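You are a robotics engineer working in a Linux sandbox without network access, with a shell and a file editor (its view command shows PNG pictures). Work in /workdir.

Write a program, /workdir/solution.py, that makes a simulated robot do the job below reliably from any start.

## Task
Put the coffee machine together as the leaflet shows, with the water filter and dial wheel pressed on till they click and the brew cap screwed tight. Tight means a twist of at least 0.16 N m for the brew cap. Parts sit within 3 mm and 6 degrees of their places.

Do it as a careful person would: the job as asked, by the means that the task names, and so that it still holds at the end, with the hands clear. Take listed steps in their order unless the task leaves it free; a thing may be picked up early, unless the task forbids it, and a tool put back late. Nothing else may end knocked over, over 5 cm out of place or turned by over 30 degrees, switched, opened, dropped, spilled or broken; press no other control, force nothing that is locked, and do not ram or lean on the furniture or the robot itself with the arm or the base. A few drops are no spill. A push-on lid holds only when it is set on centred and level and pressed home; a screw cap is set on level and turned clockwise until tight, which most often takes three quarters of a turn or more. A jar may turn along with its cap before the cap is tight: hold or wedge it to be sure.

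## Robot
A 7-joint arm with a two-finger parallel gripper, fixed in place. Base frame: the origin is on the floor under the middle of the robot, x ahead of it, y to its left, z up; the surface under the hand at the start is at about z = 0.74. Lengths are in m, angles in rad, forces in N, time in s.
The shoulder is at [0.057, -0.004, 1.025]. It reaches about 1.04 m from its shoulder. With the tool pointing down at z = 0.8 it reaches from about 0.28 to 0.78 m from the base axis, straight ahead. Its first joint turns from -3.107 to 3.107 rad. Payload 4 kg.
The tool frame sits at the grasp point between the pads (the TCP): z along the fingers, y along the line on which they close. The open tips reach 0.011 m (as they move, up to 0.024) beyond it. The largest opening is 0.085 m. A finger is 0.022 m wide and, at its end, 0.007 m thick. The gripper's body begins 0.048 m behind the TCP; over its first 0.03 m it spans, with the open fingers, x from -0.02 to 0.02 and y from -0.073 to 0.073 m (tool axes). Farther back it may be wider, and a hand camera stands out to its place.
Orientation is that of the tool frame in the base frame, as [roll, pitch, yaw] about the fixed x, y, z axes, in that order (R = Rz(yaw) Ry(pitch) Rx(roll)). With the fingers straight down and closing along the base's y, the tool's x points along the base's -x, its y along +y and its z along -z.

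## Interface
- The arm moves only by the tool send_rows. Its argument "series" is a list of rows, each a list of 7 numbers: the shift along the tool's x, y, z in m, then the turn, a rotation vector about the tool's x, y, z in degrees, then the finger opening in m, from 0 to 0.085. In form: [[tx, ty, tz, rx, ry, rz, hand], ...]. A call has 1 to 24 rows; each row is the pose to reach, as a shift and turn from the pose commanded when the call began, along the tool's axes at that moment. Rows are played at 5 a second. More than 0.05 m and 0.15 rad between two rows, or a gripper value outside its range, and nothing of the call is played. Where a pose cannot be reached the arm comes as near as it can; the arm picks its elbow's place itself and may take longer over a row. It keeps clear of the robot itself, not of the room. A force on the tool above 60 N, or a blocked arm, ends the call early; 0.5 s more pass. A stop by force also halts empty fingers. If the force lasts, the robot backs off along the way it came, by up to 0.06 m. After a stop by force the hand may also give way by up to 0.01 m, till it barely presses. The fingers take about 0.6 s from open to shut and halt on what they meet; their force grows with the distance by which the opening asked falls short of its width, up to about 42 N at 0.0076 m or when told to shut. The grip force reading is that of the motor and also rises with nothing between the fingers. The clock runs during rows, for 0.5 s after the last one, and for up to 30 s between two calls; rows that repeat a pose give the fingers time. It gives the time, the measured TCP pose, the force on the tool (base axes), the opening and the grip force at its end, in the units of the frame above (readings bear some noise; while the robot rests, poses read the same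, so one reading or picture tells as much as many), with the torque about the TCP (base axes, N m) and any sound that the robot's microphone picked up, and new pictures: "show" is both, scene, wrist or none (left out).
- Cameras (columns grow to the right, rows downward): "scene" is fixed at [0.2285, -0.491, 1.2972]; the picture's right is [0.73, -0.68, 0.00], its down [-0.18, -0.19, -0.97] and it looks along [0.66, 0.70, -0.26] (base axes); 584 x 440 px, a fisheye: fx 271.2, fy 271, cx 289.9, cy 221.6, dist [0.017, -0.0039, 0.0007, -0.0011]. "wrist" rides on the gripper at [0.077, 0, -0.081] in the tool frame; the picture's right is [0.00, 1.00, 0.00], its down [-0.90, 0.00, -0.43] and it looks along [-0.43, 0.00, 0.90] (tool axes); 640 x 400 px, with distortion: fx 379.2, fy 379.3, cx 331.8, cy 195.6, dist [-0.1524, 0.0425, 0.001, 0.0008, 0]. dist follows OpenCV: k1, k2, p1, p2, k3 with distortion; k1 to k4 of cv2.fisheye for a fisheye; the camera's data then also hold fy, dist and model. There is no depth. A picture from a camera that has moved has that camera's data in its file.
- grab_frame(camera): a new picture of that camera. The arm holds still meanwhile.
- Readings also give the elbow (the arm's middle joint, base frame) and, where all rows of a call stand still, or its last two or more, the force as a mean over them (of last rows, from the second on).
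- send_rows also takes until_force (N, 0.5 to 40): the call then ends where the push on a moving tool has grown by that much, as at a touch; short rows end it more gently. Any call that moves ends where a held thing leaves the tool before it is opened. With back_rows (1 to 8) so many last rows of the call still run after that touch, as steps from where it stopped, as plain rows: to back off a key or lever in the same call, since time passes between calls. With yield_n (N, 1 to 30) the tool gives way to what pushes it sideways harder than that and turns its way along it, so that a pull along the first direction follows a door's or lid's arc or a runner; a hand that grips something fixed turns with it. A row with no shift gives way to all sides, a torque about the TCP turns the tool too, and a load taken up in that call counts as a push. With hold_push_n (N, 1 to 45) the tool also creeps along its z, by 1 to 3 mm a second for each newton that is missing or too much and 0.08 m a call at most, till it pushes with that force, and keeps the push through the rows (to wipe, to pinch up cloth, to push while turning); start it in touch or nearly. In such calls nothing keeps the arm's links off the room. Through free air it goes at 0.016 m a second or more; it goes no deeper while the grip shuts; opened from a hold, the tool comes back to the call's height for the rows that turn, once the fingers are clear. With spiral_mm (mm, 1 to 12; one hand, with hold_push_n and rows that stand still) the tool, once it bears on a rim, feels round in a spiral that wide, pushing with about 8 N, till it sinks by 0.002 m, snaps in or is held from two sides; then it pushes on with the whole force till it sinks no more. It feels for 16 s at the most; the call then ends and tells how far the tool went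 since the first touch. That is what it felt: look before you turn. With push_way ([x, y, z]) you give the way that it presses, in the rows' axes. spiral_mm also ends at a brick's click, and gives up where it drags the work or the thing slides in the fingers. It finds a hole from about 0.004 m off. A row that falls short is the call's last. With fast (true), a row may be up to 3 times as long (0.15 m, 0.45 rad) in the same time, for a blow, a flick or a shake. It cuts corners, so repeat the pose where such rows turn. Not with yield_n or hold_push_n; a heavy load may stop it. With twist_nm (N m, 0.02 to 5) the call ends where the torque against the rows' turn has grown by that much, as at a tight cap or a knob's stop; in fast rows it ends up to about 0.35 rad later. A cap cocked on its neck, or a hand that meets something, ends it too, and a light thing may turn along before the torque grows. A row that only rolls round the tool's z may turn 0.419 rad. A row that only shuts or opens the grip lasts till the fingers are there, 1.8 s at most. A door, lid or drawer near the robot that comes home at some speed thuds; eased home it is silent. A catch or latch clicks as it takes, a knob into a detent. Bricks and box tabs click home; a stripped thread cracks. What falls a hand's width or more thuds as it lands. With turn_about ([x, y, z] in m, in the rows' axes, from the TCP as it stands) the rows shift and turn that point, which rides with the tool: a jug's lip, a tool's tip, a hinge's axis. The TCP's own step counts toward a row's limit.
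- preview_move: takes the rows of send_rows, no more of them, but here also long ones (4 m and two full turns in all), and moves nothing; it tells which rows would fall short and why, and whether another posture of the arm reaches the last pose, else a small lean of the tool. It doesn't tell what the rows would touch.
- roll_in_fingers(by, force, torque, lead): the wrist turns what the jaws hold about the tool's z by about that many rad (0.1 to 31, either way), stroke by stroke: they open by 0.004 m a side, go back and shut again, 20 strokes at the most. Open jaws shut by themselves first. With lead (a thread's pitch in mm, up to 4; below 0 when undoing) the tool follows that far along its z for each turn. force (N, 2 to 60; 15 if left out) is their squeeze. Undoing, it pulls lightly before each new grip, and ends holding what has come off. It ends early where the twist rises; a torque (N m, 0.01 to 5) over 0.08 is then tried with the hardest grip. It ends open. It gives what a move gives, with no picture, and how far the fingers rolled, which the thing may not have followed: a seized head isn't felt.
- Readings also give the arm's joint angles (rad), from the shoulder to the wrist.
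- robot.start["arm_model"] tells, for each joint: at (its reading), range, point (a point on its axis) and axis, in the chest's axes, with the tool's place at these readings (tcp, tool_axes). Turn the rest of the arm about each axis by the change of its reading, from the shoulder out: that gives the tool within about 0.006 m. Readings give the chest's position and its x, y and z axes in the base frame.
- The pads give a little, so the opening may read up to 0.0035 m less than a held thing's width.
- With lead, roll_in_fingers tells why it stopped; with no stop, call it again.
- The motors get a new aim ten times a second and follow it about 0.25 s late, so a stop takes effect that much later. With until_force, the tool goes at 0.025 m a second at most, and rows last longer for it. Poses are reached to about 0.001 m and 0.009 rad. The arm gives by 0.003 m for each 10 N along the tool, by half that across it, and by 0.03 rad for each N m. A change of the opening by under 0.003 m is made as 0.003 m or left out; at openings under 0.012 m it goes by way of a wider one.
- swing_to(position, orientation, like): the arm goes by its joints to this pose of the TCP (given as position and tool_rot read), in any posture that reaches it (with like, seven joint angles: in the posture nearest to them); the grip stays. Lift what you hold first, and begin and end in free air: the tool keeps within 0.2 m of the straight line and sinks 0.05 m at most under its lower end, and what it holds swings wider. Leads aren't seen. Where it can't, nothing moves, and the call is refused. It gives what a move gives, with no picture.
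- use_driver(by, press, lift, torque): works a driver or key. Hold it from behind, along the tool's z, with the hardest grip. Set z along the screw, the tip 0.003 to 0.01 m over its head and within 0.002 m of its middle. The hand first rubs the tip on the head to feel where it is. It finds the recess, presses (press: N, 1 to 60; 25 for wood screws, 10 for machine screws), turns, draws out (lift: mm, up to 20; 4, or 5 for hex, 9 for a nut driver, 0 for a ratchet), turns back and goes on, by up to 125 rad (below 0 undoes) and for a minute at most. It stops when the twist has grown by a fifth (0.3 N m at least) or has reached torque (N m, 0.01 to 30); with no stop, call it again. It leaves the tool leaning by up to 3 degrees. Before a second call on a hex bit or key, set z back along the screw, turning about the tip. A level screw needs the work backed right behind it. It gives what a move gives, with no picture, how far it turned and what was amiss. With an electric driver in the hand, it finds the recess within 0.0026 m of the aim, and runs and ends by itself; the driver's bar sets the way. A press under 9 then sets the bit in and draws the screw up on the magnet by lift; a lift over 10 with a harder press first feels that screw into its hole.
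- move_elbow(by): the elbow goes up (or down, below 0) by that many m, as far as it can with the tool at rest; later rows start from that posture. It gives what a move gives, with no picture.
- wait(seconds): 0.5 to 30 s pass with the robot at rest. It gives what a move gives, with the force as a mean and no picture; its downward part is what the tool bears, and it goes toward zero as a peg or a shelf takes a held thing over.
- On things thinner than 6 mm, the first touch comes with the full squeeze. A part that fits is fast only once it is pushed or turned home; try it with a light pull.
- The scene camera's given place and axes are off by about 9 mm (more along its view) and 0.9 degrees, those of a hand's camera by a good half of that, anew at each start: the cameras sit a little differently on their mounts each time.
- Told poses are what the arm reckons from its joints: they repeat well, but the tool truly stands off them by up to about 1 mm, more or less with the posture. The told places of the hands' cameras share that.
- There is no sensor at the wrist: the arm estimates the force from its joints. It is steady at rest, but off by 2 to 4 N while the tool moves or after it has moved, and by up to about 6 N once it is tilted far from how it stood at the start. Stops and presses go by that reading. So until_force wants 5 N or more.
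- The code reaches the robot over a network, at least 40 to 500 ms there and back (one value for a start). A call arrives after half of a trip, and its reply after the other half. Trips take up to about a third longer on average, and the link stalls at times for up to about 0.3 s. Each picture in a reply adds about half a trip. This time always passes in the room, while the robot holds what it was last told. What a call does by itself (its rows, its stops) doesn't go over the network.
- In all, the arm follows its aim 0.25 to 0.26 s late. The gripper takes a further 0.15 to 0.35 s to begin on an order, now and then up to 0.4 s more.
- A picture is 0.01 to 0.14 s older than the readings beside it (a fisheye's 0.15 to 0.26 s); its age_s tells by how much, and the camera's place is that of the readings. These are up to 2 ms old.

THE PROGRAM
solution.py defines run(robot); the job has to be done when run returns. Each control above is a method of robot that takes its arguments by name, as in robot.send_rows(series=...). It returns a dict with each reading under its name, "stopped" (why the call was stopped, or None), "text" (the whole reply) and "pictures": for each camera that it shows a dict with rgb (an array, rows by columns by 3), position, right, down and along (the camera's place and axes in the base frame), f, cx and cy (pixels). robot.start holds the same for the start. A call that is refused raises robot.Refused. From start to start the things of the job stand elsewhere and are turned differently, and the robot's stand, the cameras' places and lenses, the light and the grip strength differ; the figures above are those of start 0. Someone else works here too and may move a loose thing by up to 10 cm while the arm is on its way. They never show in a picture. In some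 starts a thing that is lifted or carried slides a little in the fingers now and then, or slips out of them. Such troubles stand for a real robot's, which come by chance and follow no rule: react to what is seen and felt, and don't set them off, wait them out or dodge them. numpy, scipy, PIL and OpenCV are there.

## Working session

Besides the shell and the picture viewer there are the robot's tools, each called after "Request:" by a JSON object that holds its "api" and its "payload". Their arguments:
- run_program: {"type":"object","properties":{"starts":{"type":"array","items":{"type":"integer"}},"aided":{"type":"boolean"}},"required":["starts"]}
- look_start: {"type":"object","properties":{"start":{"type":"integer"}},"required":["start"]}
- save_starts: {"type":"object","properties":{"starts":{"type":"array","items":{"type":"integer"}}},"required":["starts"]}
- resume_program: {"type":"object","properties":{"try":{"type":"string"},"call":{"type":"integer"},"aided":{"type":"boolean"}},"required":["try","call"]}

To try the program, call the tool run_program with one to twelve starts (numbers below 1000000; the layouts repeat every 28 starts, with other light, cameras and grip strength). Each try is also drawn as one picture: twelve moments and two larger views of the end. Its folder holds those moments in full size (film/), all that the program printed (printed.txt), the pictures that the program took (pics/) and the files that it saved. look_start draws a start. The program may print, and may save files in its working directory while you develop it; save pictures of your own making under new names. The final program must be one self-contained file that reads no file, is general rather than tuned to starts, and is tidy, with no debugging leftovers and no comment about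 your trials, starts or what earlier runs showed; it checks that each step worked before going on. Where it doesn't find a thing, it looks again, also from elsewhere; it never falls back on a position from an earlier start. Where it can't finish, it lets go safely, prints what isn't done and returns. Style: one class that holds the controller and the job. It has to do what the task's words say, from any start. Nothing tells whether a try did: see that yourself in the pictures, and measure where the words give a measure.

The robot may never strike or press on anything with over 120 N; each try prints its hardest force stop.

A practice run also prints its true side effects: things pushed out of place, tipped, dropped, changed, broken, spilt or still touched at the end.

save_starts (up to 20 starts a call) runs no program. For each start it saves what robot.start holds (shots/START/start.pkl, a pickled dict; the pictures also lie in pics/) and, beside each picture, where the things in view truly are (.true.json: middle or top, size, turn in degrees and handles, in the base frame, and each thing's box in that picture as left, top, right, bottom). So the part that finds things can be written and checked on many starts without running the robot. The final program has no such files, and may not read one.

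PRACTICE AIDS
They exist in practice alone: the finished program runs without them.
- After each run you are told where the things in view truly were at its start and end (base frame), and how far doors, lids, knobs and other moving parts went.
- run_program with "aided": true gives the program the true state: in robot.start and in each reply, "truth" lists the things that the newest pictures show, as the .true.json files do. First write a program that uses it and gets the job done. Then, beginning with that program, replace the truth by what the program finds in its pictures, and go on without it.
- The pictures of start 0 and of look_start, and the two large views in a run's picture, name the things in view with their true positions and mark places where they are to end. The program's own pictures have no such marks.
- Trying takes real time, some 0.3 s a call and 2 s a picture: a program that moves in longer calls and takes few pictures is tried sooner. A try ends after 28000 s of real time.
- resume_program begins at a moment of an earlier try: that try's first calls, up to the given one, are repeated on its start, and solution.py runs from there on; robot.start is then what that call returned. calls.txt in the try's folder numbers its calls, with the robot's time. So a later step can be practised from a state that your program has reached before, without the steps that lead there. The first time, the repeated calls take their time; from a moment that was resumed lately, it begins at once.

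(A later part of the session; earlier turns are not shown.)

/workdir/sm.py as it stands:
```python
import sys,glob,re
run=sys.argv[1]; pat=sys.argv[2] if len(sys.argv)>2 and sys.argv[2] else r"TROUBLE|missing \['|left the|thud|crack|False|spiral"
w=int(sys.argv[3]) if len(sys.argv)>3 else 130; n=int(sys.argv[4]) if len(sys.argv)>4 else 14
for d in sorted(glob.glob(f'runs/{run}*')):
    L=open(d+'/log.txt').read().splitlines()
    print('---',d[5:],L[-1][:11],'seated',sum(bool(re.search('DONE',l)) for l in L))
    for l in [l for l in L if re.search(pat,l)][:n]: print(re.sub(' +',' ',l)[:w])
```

Request:
{"api": "run_program", "payload": {"starts": [49,50,51,52,53,54,55,56]}}

```text
start 49: the program ran to its end; ended at 1295 s after 601 calls; force stops 0; side effects: none; picture: runs/021_start49/film.png
truly, at the start (base frame, m): coffee machine middle [0.447, 0.013, 0.811], turned -90.0 degrees; capsule bin middle [0.262, 0.039, 0.762], turned 16.0 degrees; drip cup middle [0.57, 0.323, 0.756], turned 41.0 degrees; drip grid middle [0.398, 0.389, 0.747], turned 31.0 degrees; water tank middle [0.681, -0.21, 0.797], turned -176.0 degrees; tank lid middle [0.356, -0.193, 0.752], turned -7.0 degrees; brew chamber middle [0.391, 0.277, 0.764], turned -81.0 degrees; coffee capsule middle [0.498, 0.54, 0.755], turned 121.0 degrees; coffee spout middle [0.604, 0.032, 0.756], turned 21.0 degrees; water filter middle [0.63, -0.104, 0.758], turned -63.0 degrees; brew cap middle [0.288, 0.335, 0.766], turned 44.0 degrees; dial wheel middle [0.674, -0.359, 0.749], turned -6.0 degrees
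truly, at the end (base frame, m): coffee machine middle [0.461, 0.063, 0.811], turned -84.0 degrees; capsule bin middle [0.464, 0.115, 0.79], turned -84.0 degrees; drip cup middle [0.389, 0.107, 0.763], turned -84.0 degrees; drip grid middle [0.389, 0.107, 0.78], turned 96.0 degrees; water tank middle [0.539, 0.012, 0.804], turned 96.0 degrees; tank lid middle [0.539, 0.013, 0.868], turned -84.0 degrees; coffee spout middle [0.422, 0.111, 0.874], turned -84.0 degrees; brew cap middle [0.525, 0.122, 0.901], turned -160.0 degrees; dial wheel middle [0.412, -0.005, 0.78], turned 104.0 degrees
capsule bin: it would not go in
drip cup: it has slid in the fingers
dial wheel: it has slid in the fingers
The coffee machine is put together.

start 50: the program ran to its end; ended at 1324 s after 552 calls; force stops 0; side effects: none; picture: runs/021_start50/film.png
truly, at the start (base frame, m): coffee machine middle [0.449, -0.008, 0.811], turned -86.0 degrees; capsule bin middle [0.388, 0.188, 0.762], turned -162.0 degrees; drip cup middle [0.358, 0.501, 0.756], turned -49.0 degrees; drip grid middle [0.341, 0.302, 0.747], turned -159.0 degrees; water tank middle [0.757, -0.059, 0.797], turned -89.0 degrees; tank lid middle [0.584, -0.246, 0.752], turned 111.0 degrees; brew chamber middle [0.502, 0.163, 0.764], turned 79.0 degrees; coffee capsule middle [0.279, 0.134, 0.755], turned 90.0 degrees; coffee spout middle [0.636, -0.023, 0.756], turned -20.0 degrees; water filter middle [0.329, -0.206, 0.758], turned -176.0 degrees; brew cap middle [0.473, 0.35, 0.766], turned 63.0 degrees; dial wheel middle [0.301, -0.27, 0.749], turned -52.0 degrees
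truly, at the end (base frame, m): coffee machine middle [0.45, -0.007, 0.811], turned -87.0 degrees; capsule bin middle [0.456, 0.045, 0.79], turned -87.0 degrees; drip cup middle [0.38, 0.041, 0.763], turned -87.0 degrees; drip grid middle [0.38, 0.042, 0.78], turned 93.0 degrees; water tank middle [0.524, -0.062, 0.804], turned 93.0 degrees; tank lid middle [0.586, -0.246, 0.752], turned 107.0 degrees; brew chamber middle [0.502, 0.163, 0.764], turned 79.0 degrees; coffee capsule middle [0.279, 0.134, 0.755], turned 90.0 degrees; water filter middle [0.073, -0.178, 0.063], turned 108.0 degrees; brew cap middle [0.473, 0.35, 0.766], turned 63.0 degrees; dial wheel middle [0.397, -0.073, 0.78], turned -73.0 degrees
capsule bin: it has slid in the fingers
drip cup: it has slid in the fingers
drip cup: it slipped out of the fingers
drip grid: it slipped out of the fingers
dial wheel: it has slid in the fingers
dial wheel: it slipped out of the fingers
water filter: it is nowhere to be had
Not done: water filter, tank lid, brew chamber, coffee capsule, brew cap, coffee spout.

start 51: the program ran to its end; ended at 982 s after 424 calls; force stops 0; side effects: none; picture: runs/021_start51/film.png
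truly, at the start (base frame, m): coffee machine middle [0.434, -0.047, 0.811], turned -7.0 degrees; capsule bin middle [0.661, 0.289, 0.762], turned -45.0 degrees; drip cup middle [0.547, 0.269, 0.756], turned -21.0 degrees; drip grid middle [0.636, 0.419, 0.747], turned -170.0 degrees; water tank middle [0.731, -0.018, 0.797], turned 170.0 degrees; tank lid middle [0.551, -0.412, 0.752], turned -68.0 degrees; brew chamber middle [0.342, 0.268, 0.764], turned -38.0 degrees; coffee capsule middle [0.325, 0.418, 0.755], turned 117.0 degrees; coffee spout middle [0.553, -0.277, 0.756], turned 99.0 degrees; water filter middle [0.404, -0.283, 0.758], turned -6.0 degrees; brew cap middle [0.575, 0.147, 0.766], turned 153.0 degrees; dial wheel middle [0.569, -0.222, 0.749], turned 0.0 degrees
truly, at the end (base frame, m): coffee machine middle [0.434, -0.047, 0.811], turned -7.0 degrees; capsule bin middle [0.383, -0.032, 0.79], turned -7.0 degrees; drip cup middle [0.375, -0.107, 0.763], turned -7.0 degrees; drip grid middle [0.375, -0.107, 0.78], turned 173.0 degrees; water tank middle [0.501, 0.018, 0.804], turned 173.0 degrees; tank lid middle [0.502, 0.018, 0.868], turned -6.0 degrees; coffee spout middle [0.378, -0.074, 0.874], turned -7.0 degrees; water filter middle [0.501, 0.018, 0.801], turned -99.0 degrees; brew cap middle [0.39, 0.029, 0.901], turned -108.0 degrees; dial wheel middle [0.489, -0.11, 0.78], turned 99.0 degrees
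The coffee machine is put together.

start 52: the program ran to its end; ended at 1077 s after 477 calls; force stops 0; side effects: none; picture: runs/021_start52/film.png
truly, at the start (base frame, m): coffee machine middle [0.507, -0.044, 0.811], turned 1.0 degrees; capsule bin middle [0.486, 0.169, 0.762], turned -70.0 degrees; drip cup middle [0.614, 0.192, 0.756], turned 78.0 degrees; drip grid middle [0.557, 0.401, 0.747], turned 139.0 degrees; water tank middle [0.378, -0.235, 0.797], turned 39.0 degrees; tank lid middle [0.578, -0.262, 0.752], turned 157.0 degrees; brew chamber middle [0.405, 0.395, 0.764], turned 8.0 degrees; coffee capsule middle [0.348, 0.286, 0.755], turned 3.0 degrees; coffee spout middle [0.384, -0.388, 0.756], turned -112.0 degrees; water filter middle [0.598, -0.412, 0.758], turned 89.0 degrees; brew cap middle [0.683, -0.023, 0.766], turned -3.0 degrees; dial wheel middle [0.339, 0.007, 0.749], turned 107.0 degrees; leaflet middle [0.808, 0.275, 0.873], turned -89.0 degrees
truly, at the end (base frame, m): coffee machine middle [0.507, -0.044, 0.811], turned 1.0 degrees; drip cup middle [0.458, -0.112, 0.763], turned 1.0 degrees; drip grid middle [0.458, -0.112, 0.78], turned 2.0 degrees; water tank middle [0.565, 0.03, 0.804], turned -178.0 degrees; tank lid middle [0.565, 0.03, 0.868], turned -179.0 degrees; coffee spout middle [0.456, -0.079, 0.874], turned 1.0 degrees; water filter middle [0.565, 0.03, 0.801], turned -52.0 degrees; brew cap middle [0.453, 0.024, 0.901], turned 9.0 degrees; dial wheel middle [0.572, -0.099, 0.78], turned 91.0 degrees
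dial wheel: it has slid in the fingers
water filter: it is no longer where it was
The coffee machine is put together.

start 53: the program ran to its end; ended at 1165 s after 530 calls; force stops 0; side effects: none; picture: runs/021_start53/film.png
truly, at the start (base frame, m): coffee machine middle [0.53, 0.423, 0.811], turned -123.0 degrees; capsule bin middle [0.293, 0.378, 0.762], turned 130.0 degrees; drip cup middle [0.402, 0.266, 0.756], turned -110.0 degrees; drip grid middle [0.271, 0.593, 0.747], turned 122.0 degrees; water tank middle [0.779, 0.306, 0.797], turned -75.0 degrees; tank lid middle [0.817, 0.185, 0.752], turned 61.0 degrees; brew chamber middle [0.243, 0.698, 0.764], turned 175.0 degrees; coffee capsule middle [0.12, 0.533, 0.755], turned -146.0 degrees; coffee spout middle [0.651, 0.206, 0.756], turned -116.0 degrees; water filter middle [0.721, 0.107, 0.758], turned 168.0 degrees; brew cap middle [0.212, 0.471, 0.766], turned 137.0 degrees; dial wheel middle [0.476, 0.203, 0.749], turned -83.0 degrees
truly, at the end (base frame, m): coffee machine middle [0.53, 0.423, 0.811], turned -123.0 degrees; drip cup middle [0.502, 0.503, 0.763], turned -123.0 degrees; drip grid middle [0.502, 0.503, 0.78], turned -123.0 degrees; water tank middle [0.558, 0.334, 0.804], turned -123.0 degrees; tank lid middle [0.559, 0.335, 0.868], turned -123.0 degrees; coffee spout middle [0.53, 0.485, 0.874], turned -123.0 degrees; water filter middle [0.558, 0.334, 0.801], turned -31.0 degrees; brew cap middle [0.617, 0.428, 0.901], turned -87.0 degrees; dial wheel middle [0.448, 0.401, 0.78], turned -110.0 degrees; leaflet middle [0.526, 0.788, 0.873], turned -42.0 degrees
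drip grid: it slipped out of the fingers
water filter: it has slid in the fingers
tank lid: it has slid in the fingers
The coffee machine is put together.

start 54: the program ran to its end; ended at 1695 s after 587 calls; force stops 0; side effects: none; picture: runs/021_start54/film.png
truly, at the start (base frame, m): coffee machine middle [0.446, 0.393, 0.811], turned -43.0 degrees; capsule bin middle [0.362, 0.615, 0.762], turned 141.0 degrees; drip cup middle [0.143, 0.7, 0.756], turned 126.0 degrees; drip grid middle [0.032, 0.59, 0.747], turned -35.0 degrees; water tank middle [0.48, 0.154, 0.797], turned 52.0 degrees; tank lid middle [0.624, 0.187, 0.752], turned 27.0 degrees; brew chamber middle [0.116, 0.509, 0.764], turned 148.0 degrees; coffee capsule middle [0.294, 0.707, 0.755], turned -92.0 degrees; coffee spout middle [0.645, 0.33, 0.756], turned -98.0 degrees; water filter middle [0.563, 0.518, 0.758], turned -34.0 degrees; brew cap middle [0.205, 0.578, 0.766], turned -161.0 degrees; dial wheel middle [0.731, 0.269, 0.749], turned 99.0 degrees
truly, at the end (base frame, m): coffee machine middle [0.448, 0.396, 0.811], turned -43.0 degrees; drip cup middle [0.364, 0.381, 0.763], turned 137.0 degrees; drip grid middle [0.364, 0.382, 0.78], turned -43.0 degrees; water tank middle [0.54, 0.41, 0.804], turned 137.0 degrees; tank lid middle [0.624, 0.187, 0.752], turned 27.0 degrees; brew chamber middle [0.116, 0.509, 0.764], turned 148.0 degrees; coffee capsule middle [0.294, 0.707, 0.755], turned -92.0 degrees; coffee spout middle [0.645, 0.33, 0.756], turned -98.0 degrees; water filter middle [0.563, 0.518, 0.758], turned -34.0 degrees; brew cap middle [0.205, 0.578, 0.766], turned -161.0 degrees; dial wheel middle [0.457, 0.312, 0.78], turned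 111.0 degrees; leaflet middle [0.477, 0.827, 0.873], turned -47.0 degrees
capsule bin: it has slid in the fingers
dial wheel: it slipped out of the fingers
water tank: it is no longer where it was
water tank: it has slid in the fingers
water tank: it has slid in the fingers
water tank: it has slid in the fingers
water tank: it has slid in the fingers
water tank: it slipped out of the fingers
water filter: no grasp is free
water filter: no grasp is free
water filter: no grasp is free
water filter: no grasp is free
water filter: no grasp is free
water filter: no grasp is free
water filter: no grasp is free
water filter: no grasp is free
water filter: no grasp is free
water filter: no grasp is free
water filter: no grasp is free
water filter: no grasp is free
water filter: no grasp is free
water filter: no grasp is free
Not done: water filter, tank lid, brew chamber, coffee capsule, brew cap, coffee spout.

start 55: the program ran to its end; ended at 1066 s after 428 calls; force stops 0; side effects: none; picture: runs/021_start55/film.png
truly, at the start (base frame, m): coffee machine middle [0.549, 0.022, 0.811], turned -104.0 degrees; capsule bin middle [0.411, 0.314, 0.762], turned 164.0 degrees; drip cup middle [0.635, 0.34, 0.756], turned -176.0 degrees; drip grid middle [0.433, 0.47, 0.747], turned -127.0 degrees; water tank middle [0.602, -0.2, 0.797], turned -70.0 degrees; tank lid middle [0.483, -0.185, 0.752], turned -155.0 degrees; brew chamber middle [0.33, 0.473, 0.764], turned 108.0 degrees; coffee capsule middle [0.553, 0.34, 0.755], turned 135.0 degrees; coffee spout middle [0.671, -0.293, 0.756], turned -105.0 degrees; water filter middle [0.466, -0.349, 0.758], turned -161.0 degrees; brew cap middle [0.59, 0.236, 0.766], turned -101.0 degrees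; dial wheel middle [0.36, -0.037, 0.749], turned 12.0 degrees
truly, at the end (base frame, m): coffee machine middle [0.55, 0.022, 0.811], turned -105.0 degrees; capsule bin middle [0.571, 0.07, 0.79], turned -105.0 degrees; drip cup middle [0.498, 0.089, 0.763], turned 75.0 degrees; drip grid middle [0.497, 0.089, 0.78], turned -105.0 degrees; water tank middle [0.605, -0.053, 0.804], turned -105.0 degrees; tank lid middle [0.605, -0.053, 0.868], turned 75.0 degrees; coffee spout middle [0.53, 0.08, 0.874], turned -105.0 degrees; water filter middle [0.605, -0.053, 0.801], turned -15.0 degrees; brew cap middle [0.63, 0.055, 0.901], turned -12.0 degrees; dial wheel middle [0.48, -0.025, 0.78], turned 104.0 degrees
The coffee machine is put together.

start 56: the program ran to its end; ended at 1122 s after 449 calls; force stops 0; side effects: none; picture: runs/021_start56/film.png
truly, at the start (base frame, m): coffee machine middle [0.426, -0.056, 0.811], turned -71.0 degrees; capsule bin middle [0.395, 0.453, 0.762], turned 109.0 degrees; drip cup middle [0.442, 0.184, 0.756], turned -113.0 degrees; drip grid middle [0.447, 0.316, 0.747], turned 79.0 degrees; water tank middle [0.503, -0.27, 0.797], turned 11.0 degrees; tank lid middle [0.47, -0.476, 0.752], turned 119.0 degrees; brew chamber middle [0.612, 0.344, 0.764], turned -76.0 degrees; coffee capsule middle [0.315, 0.149, 0.755], turned 47.0 degrees; coffee spout middle [0.587, -0.385, 0.756], turned 112.0 degrees; water filter middle [0.315, -0.28, 0.758], turned -76.0 degrees; brew cap middle [0.653, 0.116, 0.766], turned 59.0 degrees; dial wheel middle [0.495, -0.387, 0.749], turned 15.0 degrees
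truly, at the end (base frame, m): coffee machine middle [0.426, -0.056, 0.811], turned -71.0 degrees; capsule bin middle [0.418, -0.004, 0.79], turned -71.0 degrees; drip cup middle [0.346, -0.028, 0.763], turned 109.0 degrees; drip grid middle [0.346, -0.028, 0.78], turned 109.0 degrees; water tank middle [0.514, -0.088, 0.804], turned 109.0 degrees; tank lid middle [0.514, -0.088, 0.868], turned 110.0 degrees; coffee spout middle [0.378, -0.017, 0.874], turned -71.0 degrees; water filter middle [0.514, -0.088, 0.801], turned -162.0 degrees; brew cap middle [0.475, 0.017, 0.901], turned -146.0 degrees; dial wheel middle [0.394, -0.133, 0.78], turned 79.0 degrees
brew chamber: it slipped out of the fingers
The coffee machine is put together.
```

View /workdir/runs/021_start50/film.png

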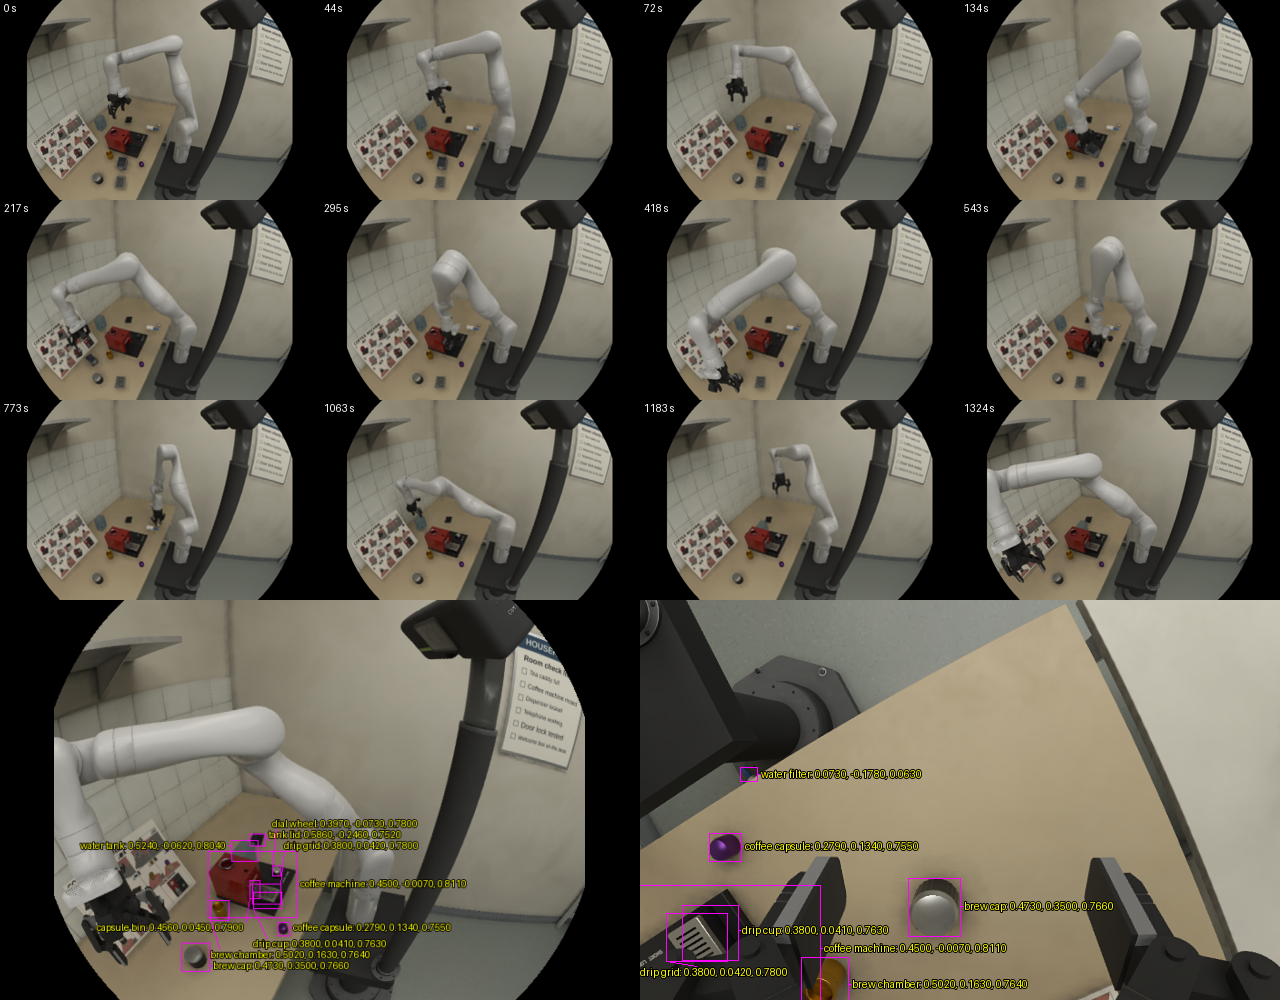

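```bash
cd /workdir/runs/021_start50; ls; ls film; ls pics | wc -l; ls pics | head -5; sed -n 1,12p calls.txt | cut -c1-200; cat printed.txt
```

```text
calls.txt
film
film.png
pics
printed.txt
solution.py
00_0s.png
01_44s.png
02_72s.png
03_134s.png
04_217s.png
05_295s.png
06_418s.png
07_543s.png
08_773s.png
09_1063s.png
10_1183s.png
11_1324s.png
296
000_scene.json
000_scene.png
000_wrist.json
000_wrist.png
002_wrist.json
1 3.7 s swing_to
2 3.9 s grab_frame
3 7.6 s send_rows
4 7.9 s grab_frame
5 11.4 s swing_to
6 11.6 s grab_frame
7 14.3 s send_rows
8 14.6 s grab_frame
9 17.9 s swing_to
10 18.1 s grab_frame
11 22.5 s swing_to
12 22.7 s grab_frame
capsule bin: it has slid in the fingers
drip cup: it has slid in the fingers
drip cup: it slipped out of the fingers
drip grid: it slipped out of the fingers
dial wheel: it has slid in the fingers
dial wheel: it slipped out of the fingers
water filter: it is nowhere to be had
Not done: water filter, tank lid, brew chamber, coffee capsule, brew cap, coffee spout.
```

```bash
cd /workdir/runs/021_start50; awk '$2>560 && $2<1100' calls.txt | awk '{printf "%s:%d:%s ", $1,$2,substr($4,1,2)} END{print ""}'; sed -n 300,303p calls.txt | cut -c1-300; cat ../../mont.py | head -30
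```

```text
219:560:se 220:569:sw 221:571:se 222:571:gr 223:573:se 224:577:sw 225:578:se 226:579:gr 227:584:se 228:586:se 229:591:sw 230:593:se 231:593:gr 232:595:se 233:597:se 234:600:se 235:600:gr 236:602:se 237:603:pr 238:606:se 239:608:se 240:609:se 241:622:sw 242:622:gr 243:628:sw 244:628:gr 245:634:sw 246:634:gr 247:648:sw 248:650:se 249:650:gr 250:651:se 251:655:sw 252:656:se 253:656:gr 254:658:se 255:663:sw 256:664:se 257:664:gr 258:678:se 259:680:se 260:689:sw 261:691:se 262:691:gr 263:692:se 264:695:se 265:697:se 266:698:gr 267:700:se 268:700:pr 269:706:se 270:707:se 271:707:gr 272:710:se 273:712:se 274:712:gr 275:714:se 276:716:se 277:718:se 278:718:gr 279:720:se 280:733:sw 281:734:se 282:734:gr 283:736:se 284:740:sw 285:742:se 286:742:gr 287:744:se 288:747:sw 289:748:se 290:749:gr 291:755:se 292:757:se 293:761:sw 294:763:se 295:764:gr 296:765:se 297:768:se 298:769:se 299:770:se 300:772:se 301:772:gr 302:775:se 303:775:pr 304:780:se 305:781:se 306:782:gr 307:784:se 308:785:se 309:786:se 310:789:se 311:789:gr 312:792:se 313:792:gr 314:793:pr 315:798:se 316:801:se 317:801:gr 318:803:se 319:804:se 320:805:se 321:809:se 322:810:se 323:812:se 324:814:se 325:816:se 326:820:sw 327:822:se 328:822:gr 329:824:se 330:827:sw 331:829:se 332:829:gr 333:836:se 334:837:se 335:841:sw 336:843:se 337:844:gr 338:845:se 339:848:se 340:849:se 341:851:se 342:851:gr 343:854:se 344:854:pr 345:856:se 346:859:sw 347:861:se 348:863:se 349:865:sw 350:866:gr 351:871:sw 352:872:gr 353:877:sw 354:877:gr 355:893:sw 356:895:se 357:895:gr 358:897:se 359:900:sw 360:901:se 361:902:gr 362:903:se 363:908:sw 364:909:se 365:909:gr 366:923:se 367:924:se 368:928:sw 369:931:se 370:931:gr 371:932:se 372:935:se 373:936:se 374:937:se 375:939:se 376:941:se 377:941:gr 378:943:se 379:944:pr 380:949:se 381:953:se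 382:953:gr 383:955:se 384:956:se 385:959:se 386:961:se 387:963:se 388:965:se 389:967:se 390:977:sw 391:978:se 392:979:gr 393:980:se 394:983:sw 395:984:se 396:985:gr 397:988:se 398:989:se 399:993:sw 400:995:se 401:996:gr 402:997:se 403:1000:se 404:1001:se 405:1002:se 406:1004:se 407:1006:se 408:1006:gr 409:1008:se 410:1008:pr 411:1014:se 412:1019:se 413:1020:se 414:1021:gr 415:1022:se 416:1024:se 417:1025:se 418:1026:se 419:1029:se 420:1029:gr 421:1032:se 422:1033:se 423:1035:se 424:1037:se 425:1039:se 426:1041:se 427:1043:se 428:1045:se 429:1049:sw 430:1050:se 431:1051:gr 432:1052:se 433:1055:sw 434:1056:gr 435:1058:se 436:1061:sw 437:1063:se 438:1063:gr 439:1064:se 440:1067:se 441:1068:se 442:1070:se 443:1071:se 444:1072:gr 445:1074:se 446:1075:pr 447:1077:se 448:1087:sw 449:1089:se 450:1090:gr 451:1092:se 452:1094:se 453:1094:gr 454:1096:se 455:1098:se 
300 772.6 s send_rows
301 772.8 s grab_frame
302 775.2 s send_rows
303 775.4 s preview_move
import pickle,cv2,numpy as np
for c,(w,h) in (('wrist',(400,250)),('scene',(400,300))):
  for k in range(2):
    T=[]
    for s in range(k*16,min(28,k*16+16)):
        d=pickle.load(open(f'shots/{s}/start.pkl','rb'))
        im=cv2.resize(d['pictures'][c]['rgb'][...,::-1],(w,h),interpolation=cv2.INTER_AREA)
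        cv2.putText(im,str(s),(5,20),0,0.6,(0,255,255)); T.append(im)
    T+= [np.zeros_like(T[0])]*(-len(T)%4)
    cv2.imwrite(f'm_{c}{k}.png',np.vstack([np.hstack(T[i*4:i*4+4]) for i in range(len(T)//4)]))
```

```bash
cd /workdir; cat > mo.py <<'EOF'
import sys,cv2,numpy as np,glob
run=glob.glob('runs/'+sys.argv[1])[0]; T=[]; cols=int(sys.argv[2]); w=1600//cols
for n in sys.argv[3:]:
    im=cv2.imread(f'{run}/pics/{int(n):03d}_wrist.png'); im=cv2.resize(im,(w,w*5//8),interpolation=cv2.INTER_AREA); cv2.putText(im,n,(5,20),0,0.7,(0,255,255),2); T.append(im)
T+=[np.zeros_like(T[0])]*(-len(T)%cols)
cv2.imwrite('a.png',np.vstack([np.hstack(T[i:i+cols]) for i in range(0,len(T),cols)]))
EOF
python3 mo.py 021_start50 4 282 286 290 295 301 306 311 313 317 328 332 337 342 350 352 354 357 361 365 370
```

```text
[ WARN:0@0.030] global loadsave.cpp:275 findDecoder imread_('runs/021_start50/pics/286_wrist.png'): can't open/read file: check file path/integrity
Traceback (most recent call last):
  File "/workdir/mo.py", line 4, in <module>
    im=cv2.imread(f'{run}/pics/{int(n):03d}_wrist.png'); im=cv2.resize(im,(w,w*5//8),interpolation=cv2.INTER_AREA); cv2.putText(im,n,(5,20),0,0.7,(0,255,255),2); T.append(im)
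                                                            ~~~~~~~~~~^^^^^^^^^^^^^^^^^^^^^^^^^^^^^^^^^^^^^^^^^^^^
cv2.error: OpenCV(4.12.0) /io/opencv/modules/imgproc/src/resize.cpp:4208: error: (-215:Assertion failed) !ssize.empty() in function 'resize'
```

View /workdir/a.png

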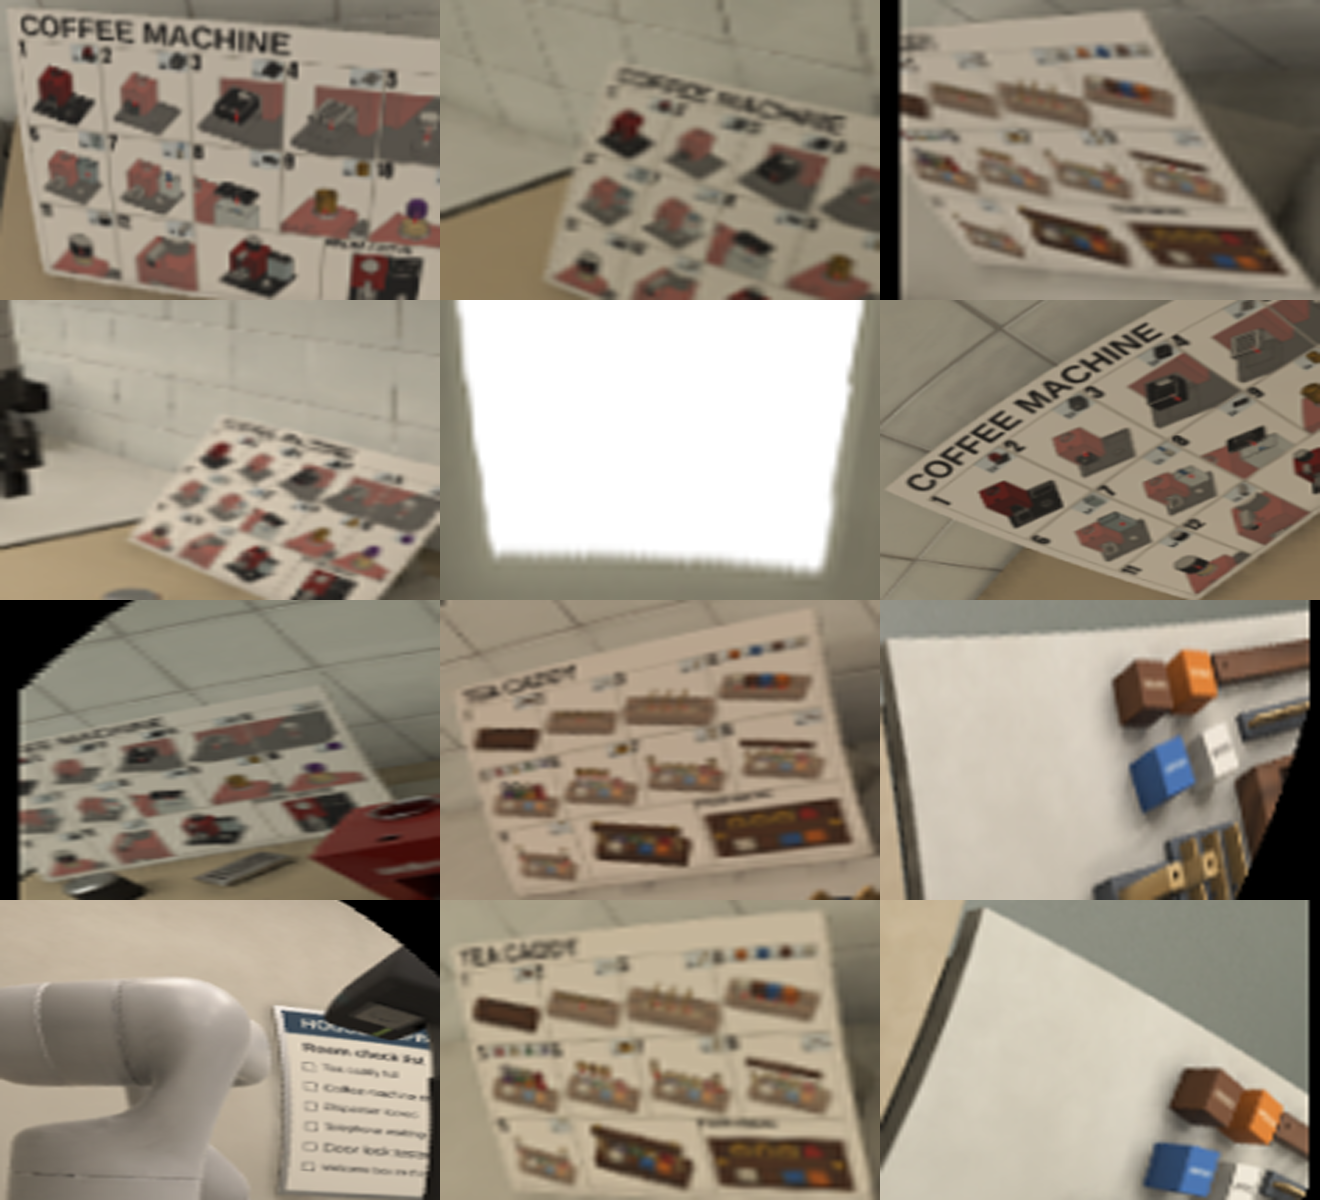

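```bash
cd /workdir/runs/021_start50; ls pics | grep wrist.png | cut -c1-3 | tr '\n' ' '; echo; grep grab calls.txt | awk '{printf "%s ",$1}'; echo; grep -c preview calls.txt
```

```text
000 002 005 007 010 012 015 017 020 022 025 028 033 035 038 040 043 045 048 050 054 059 065 070 078 084 097 101 108 114 122 133 138 152 157 162 167 174 179 190 194 200 204 210 212 214 218 222 226 230 237 244 250 254 258 263 268 272 280 282 284 288 292 296 302 306 311 314 318 323 327 331 336 343 348 353 355 359 371 375 380 385 394 396 398 401 405 410 415 422 427 438 442 447 454 461 467 478 481 486 492 498 501 505 509 513 515 518 520 522 524 526 528 530 532 534 536 539 542 544 546 548 550 552 554 556 558 560 564 566 568 571 573 575 577 579 582 584 586 588 590 592 594 596 598 601 603 
2 4 6 8 10 12 14 16 18 20 22 25 27 29 31 33 35 37 39 42 46 51 55 61 66 77 81 86 92 98 108 112 125 129 134 138 144 149 159 163 168 172 177 179 181 184 188 192 195 202 208 214 218 222 226 231 235 242 244 246 249 253 257 262 266 271 274 278 282 286 290 295 301 306 311 313 317 328 332 337 342 350 352 354 357 361 365 370 377 382 392 396 401 408 414 420 431 434 438 444 450 453 457 461 465 467 469 471 473 475 477 479 481 483 485 487 490 492 494 496 498 500 502 504 506 508 510 514 516 518 520 522 524 526 528 531 533 535 537 539 541 543 545 547 549 551 
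14
```

```bash
cd /workdir; cat > mo.py <<'EOF'
"""mo.py RUN cols calls... : montage of wrist pictures by call number (a-b for a range)"""
import sys,cv2,numpy as np,glob
run=glob.glob('runs/'+sys.argv[1])[0]; T=[]; cols=int(sys.argv[2]); w=1600//cols
calls=[int(l.split()[0]) for l in open(run+'/calls.txt') if 'grab' in l]; pics=dict(zip(calls,sorted(glob.glob(run+'/pics/*_wrist.png'))[1:]))
N=[c for a in sys.argv[3:] for c in calls if int(a.split('-')[0])<=c<=int(a.split('-')[-1])]
for n in N:
    im=cv2.imread(pics[n]); im=cv2.resize(im,(w,w*5//8),interpolation=cv2.INTER_AREA); cv2.putText(im,str(n),(5,20),0,0.7,(0,255,255),2); T.append(im)
T+=[np.zeros_like(T[0])]*(-len(T)%cols)
cv2.imwrite('a.png',np.vstack([np.hstack(T[i:i+cols]) for i in range(0,len(T),cols)]))
EOF
python3 mo.py 021_start50 4 282-370
```

```text
(no output)
```

View /workdir/a.png

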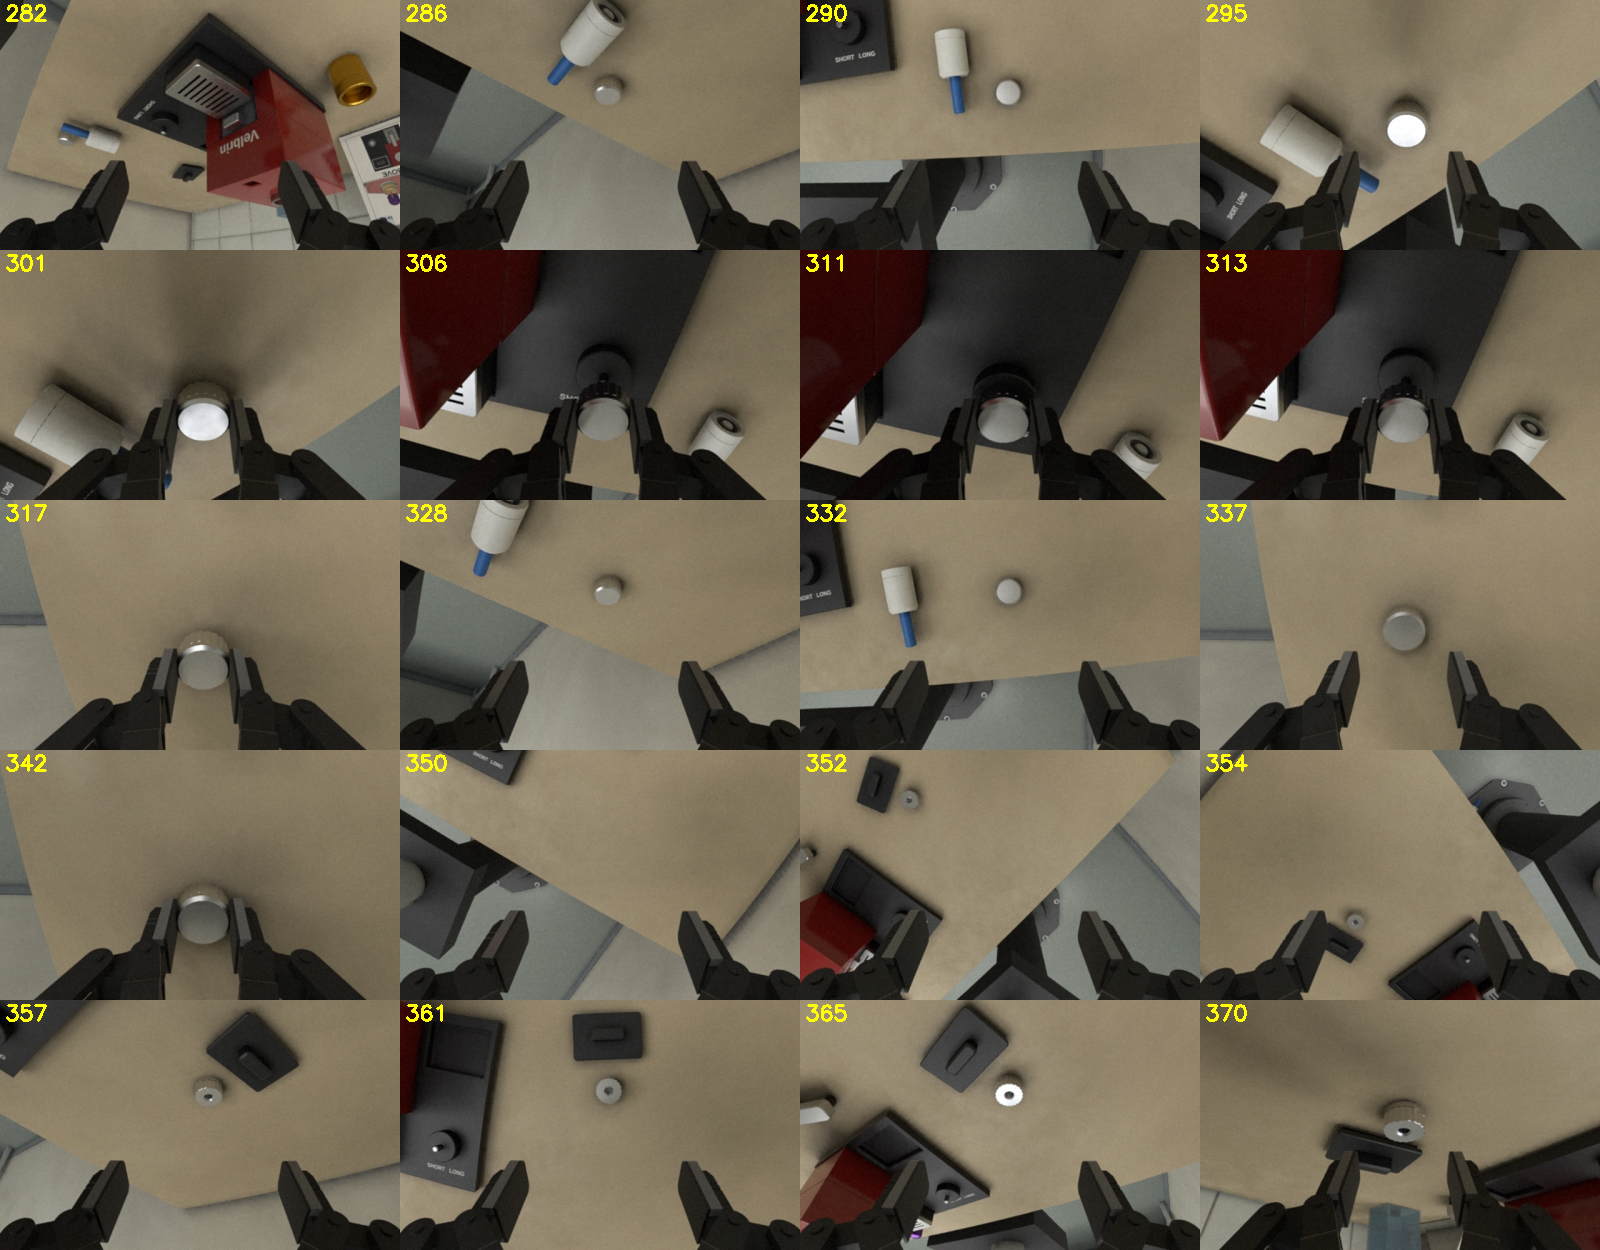

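```bash
cd /workdir; grep grab runs/021_start54/calls.txt | awk '{printf "%s:%d ",$1,$2}' | tail -c 900; echo; python3 sm.py 016_start26 'filter|plan' 200 80 | grep -A6 'located water filter' | head -20
```

```text
309 142:318 148:336 154:345 158:350 162:367 166:373 171:393 176:400 182:414 188:422 192:427 196:435 200:442 204:448 209:460 216:469 223:481 225:485 227:490 230:509 234:514 238:528 243:561 247:567 252:578 258:585 277:628 279:631 283:637 286:641 288:645 290:655 292:660 294:666 296:690 298:693 300:697 304:724 311:733 317:747 321:757 328:769 330:772 334:778 341:788 346:800 350:809 356:820 358:822 361:827 368:836 373:847 377:857 385:870 387:873 390:877 394:883 399:895 405:903 407:907 409:912 411:939 413:942 415:946 419:980 421:982 425:995 429:1001 433:1018 437:1023 441:1034 445:1070 449:1075 453:1087 457:1121 461:1127 465:1138 469:1174 473:1179 477:1191 481:1226 485:1231 489:1243 493:1279 497:1284 501:1296 505:1332 509:1337 513:1349 517:1385 521:1390 525:1402 529:1438 533:1443 537:1455 541:1492 545:1497 549:1509 553:1547 557:1552 561:1564 565:1598 569:1604 573:1615 577:1651 581:1658 585:1670 
 289 666 located water filter [523 545 758] err[0.5 -0.4 0.0] tilt90 e0.20 c0.06
 289 666 plan w14 lean-90 at[0 8 90] g0.1 s4.1 t0.2 STAGE 9s
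 289 666 plan w14 lean-90 at[0 8 90] g0.1 s4.1 t0.2 STAGE 10s
 316 728 located water filter [660 -16 758] err[0.5 -0.8 0.0] tilt90 e0.23 c0.06
 316 728 plan w14 lean45 at[0 -3 87] g0.3 s1.6 t1.2 STAGE 3s
 341 786 located water filter [651 34 740] err[0.5 -0.3 0.3] tilt0 e0.65 c0.88
 341 786 plan w14 lean-0 at[0 -0 82] g0.1 s0.0 t0.2 3s
 362 830 check water filter [0.1 0.6 1.6] [-0.6 0.2 0.2] e0.40 c0.72 n236 calls2 True TRUE c[58 72 61] exp[59 72 60] ft[11 110] yaw103 tilt0
 370 849 plan w14 lean-0 at[0 -0 12] g0.3 s0.1 t0.2 0s
 403 909 plan w44 lean-0 at[0 0 38] g0.6 s0.0 t0.6 15s
 436 985 plan w32 lean10 at[0 0 14] g0.6 s0.2 t2.0 4s
 468 1050 plan w59 lean-0 at[0 -0 18] g0.0 s0.0 t0.4 3s
```

View /workdir/runs/021_start54/film.png

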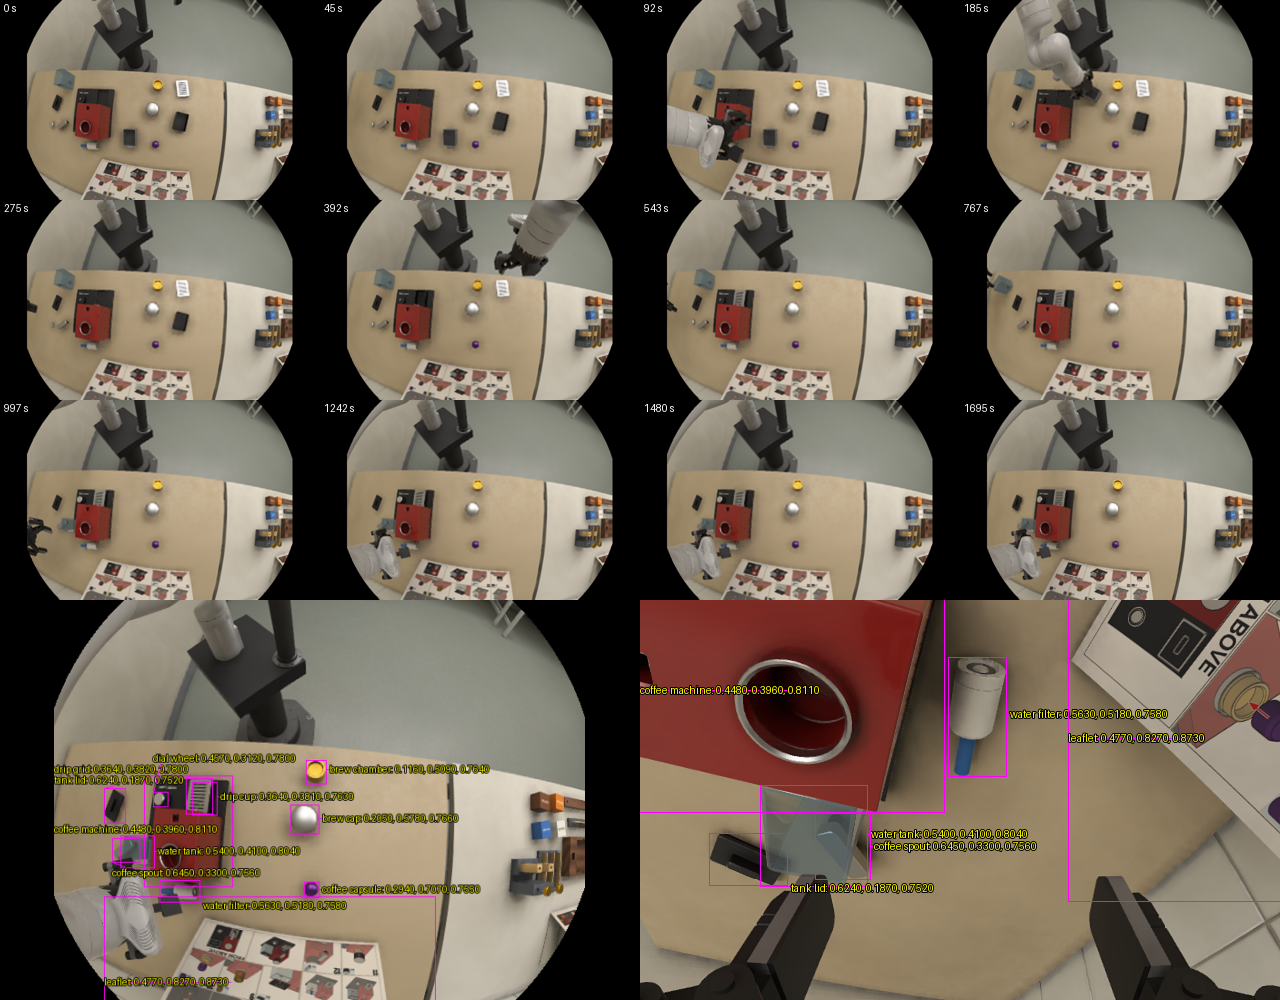

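Request:
{"api": "save_starts", "payload": {"starts": [54,50]}}

```text
shots/54: start.pkl, pics/000_scene.true.json, pics/000_wrist.true.json
shots/50: start.pkl, pics/000_scene.true.json, pics/000_wrist.true.json
```

```bash
cd /workdir; cat ep.py; cat t11.py; python3 mo.py 021_start54 5 252-421
```

```text
"""replays search/inspect episodes offline"""
from vw import *
import time,re
def builder(run,d):
    st=pickle.load(open(sorted(glob.glob(f'runs/{run}/state*.pkl'),key=lambda s:int(s.split('state')[-1][:-4]))[0],'rb'))
    B=CoffeeMachineBuilder.__new__(CoffeeMachineBuilder); vars(B).update(st); B.failures=Counter(); B.misses=[]; B.held=None
    B.places=dict(d.places); B.seated=[P[n] for n in d.seated]; B.machine=d.machine; B.lost=None; return B
def show(r,t):
    return 'None' if not r else 'err%s up%.0f e%.2f c%.2f k%.2f n%d r%.2f v%.0f'%(np.round((r.middle-t['centre'])*1e3).astype(int),np.arccos(np.clip(r.pose[2,2],-1,1))/DEG,r.edge,r.colour,r.contrast,r.count,r.rank,0)
def episode(run,n,name,half,k=3,lost=None,top=0):
    D=[ld(run,m) for m in [m for m in ns(run) if m<=n][-k:]]; p=P[name]; t=[d.T[name] for d in D if name in d.T][-1]; B=builder(run,D[-1]); B.places.pop(name,None)
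    V=[d.view for d in D]; c=np.array(t['centre']); B.lost=frame(c+(.01,.01,.03)); t0=time.process_time()
    fits=[]; w=B.weigh
    def spy(*a): fits.append(w(*a)); return fits[-1]
    B.weigh=spy
    r=B.seek(p,relief(V,c,half),V,FLOORS,[frame(c-p.middle+(.003,.003,0))])
    print(run[4:],n,name,'tilt',t['tilt'],show(r,t),'%.0fs'%(time.process_time()-t0))
    seen=[r]
    for f in sorted(fits,key=lambda f:-f.rank):
        if len(seen)>top: break
        if all(g is None or norm(f.middle-g.middle)>.01 or f.pose[:3,2]@g.pose[:3,2]<.9 for g in seen): seen.append(f); print('      ',show(f,t),'p%.2f'%f.prior)
    return r
if __name__=='__main__':
    for run,n,name,half,k in (('017_start35',112,'drip cup',.3,3),('017_start35',125,'drip cup',.12,3),('017_start35',160,'drip cup',.12,3),('017_start35',216,'drip cup',.12,2),('017_start35',189,'drip cup',.12,2),('017_start35',280,'drip cup',.12,2),('017_start35',302,'drip cup',.12,2),
        ('017_start27',481,'coffee capsule',.3,3),('017_start27',492,'coffee capsule',.12,3),('017_start27',285,'water filter',.3,3),('017_start31',133,'drip grid',.3,3),('017_start30',223,'dial wheel',.3,3),('017_start27',62,'capsule bin',.3,3)):
        episode(run,n,name,half,k,top=0)
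from ep import *
import sol
run='018_start39'; d=ld(run,528); B=builder(run,d); B.places={}; B.seated=[]; mach=B.machine
B.machine=shifted(mach,(0,-2,0))
def table(name,rest):
    p=P[name]; print(name,'rest',rest,'flips',p.rests[rest].flips,'size',np.round(np.ptp(apply(p.rests[rest].pose,p.shape.points),axis=0)*1e3))
    for r in (.3,.38,.46,.54,.62,.7,.78):
        row=''
        for a in range(0,360,30):
            pose=frame((*(B.arm.shoulder[:2]+r*np.array([np.cos(.45),np.sin(.45)])),TABLE))@spin(.45+a*DEG)@p.rests[rest].pose
            s=B.site(p,p.grasps,[pose@t for t in p.twins],np.array(down(.03,0)),wide=True)
            ok=any(s.rate(i).cost<np.inf for i in np.argsort(s.bounds)[:400] if s.bounds[i]<np.inf)
            row+=' ok' if ok else ' --'
        print(' r%.2f'%r,row)
for name in sys.argv[1:]:
    for k,rest in enumerate(P[name].rests):
        if k: table(name,k)
```

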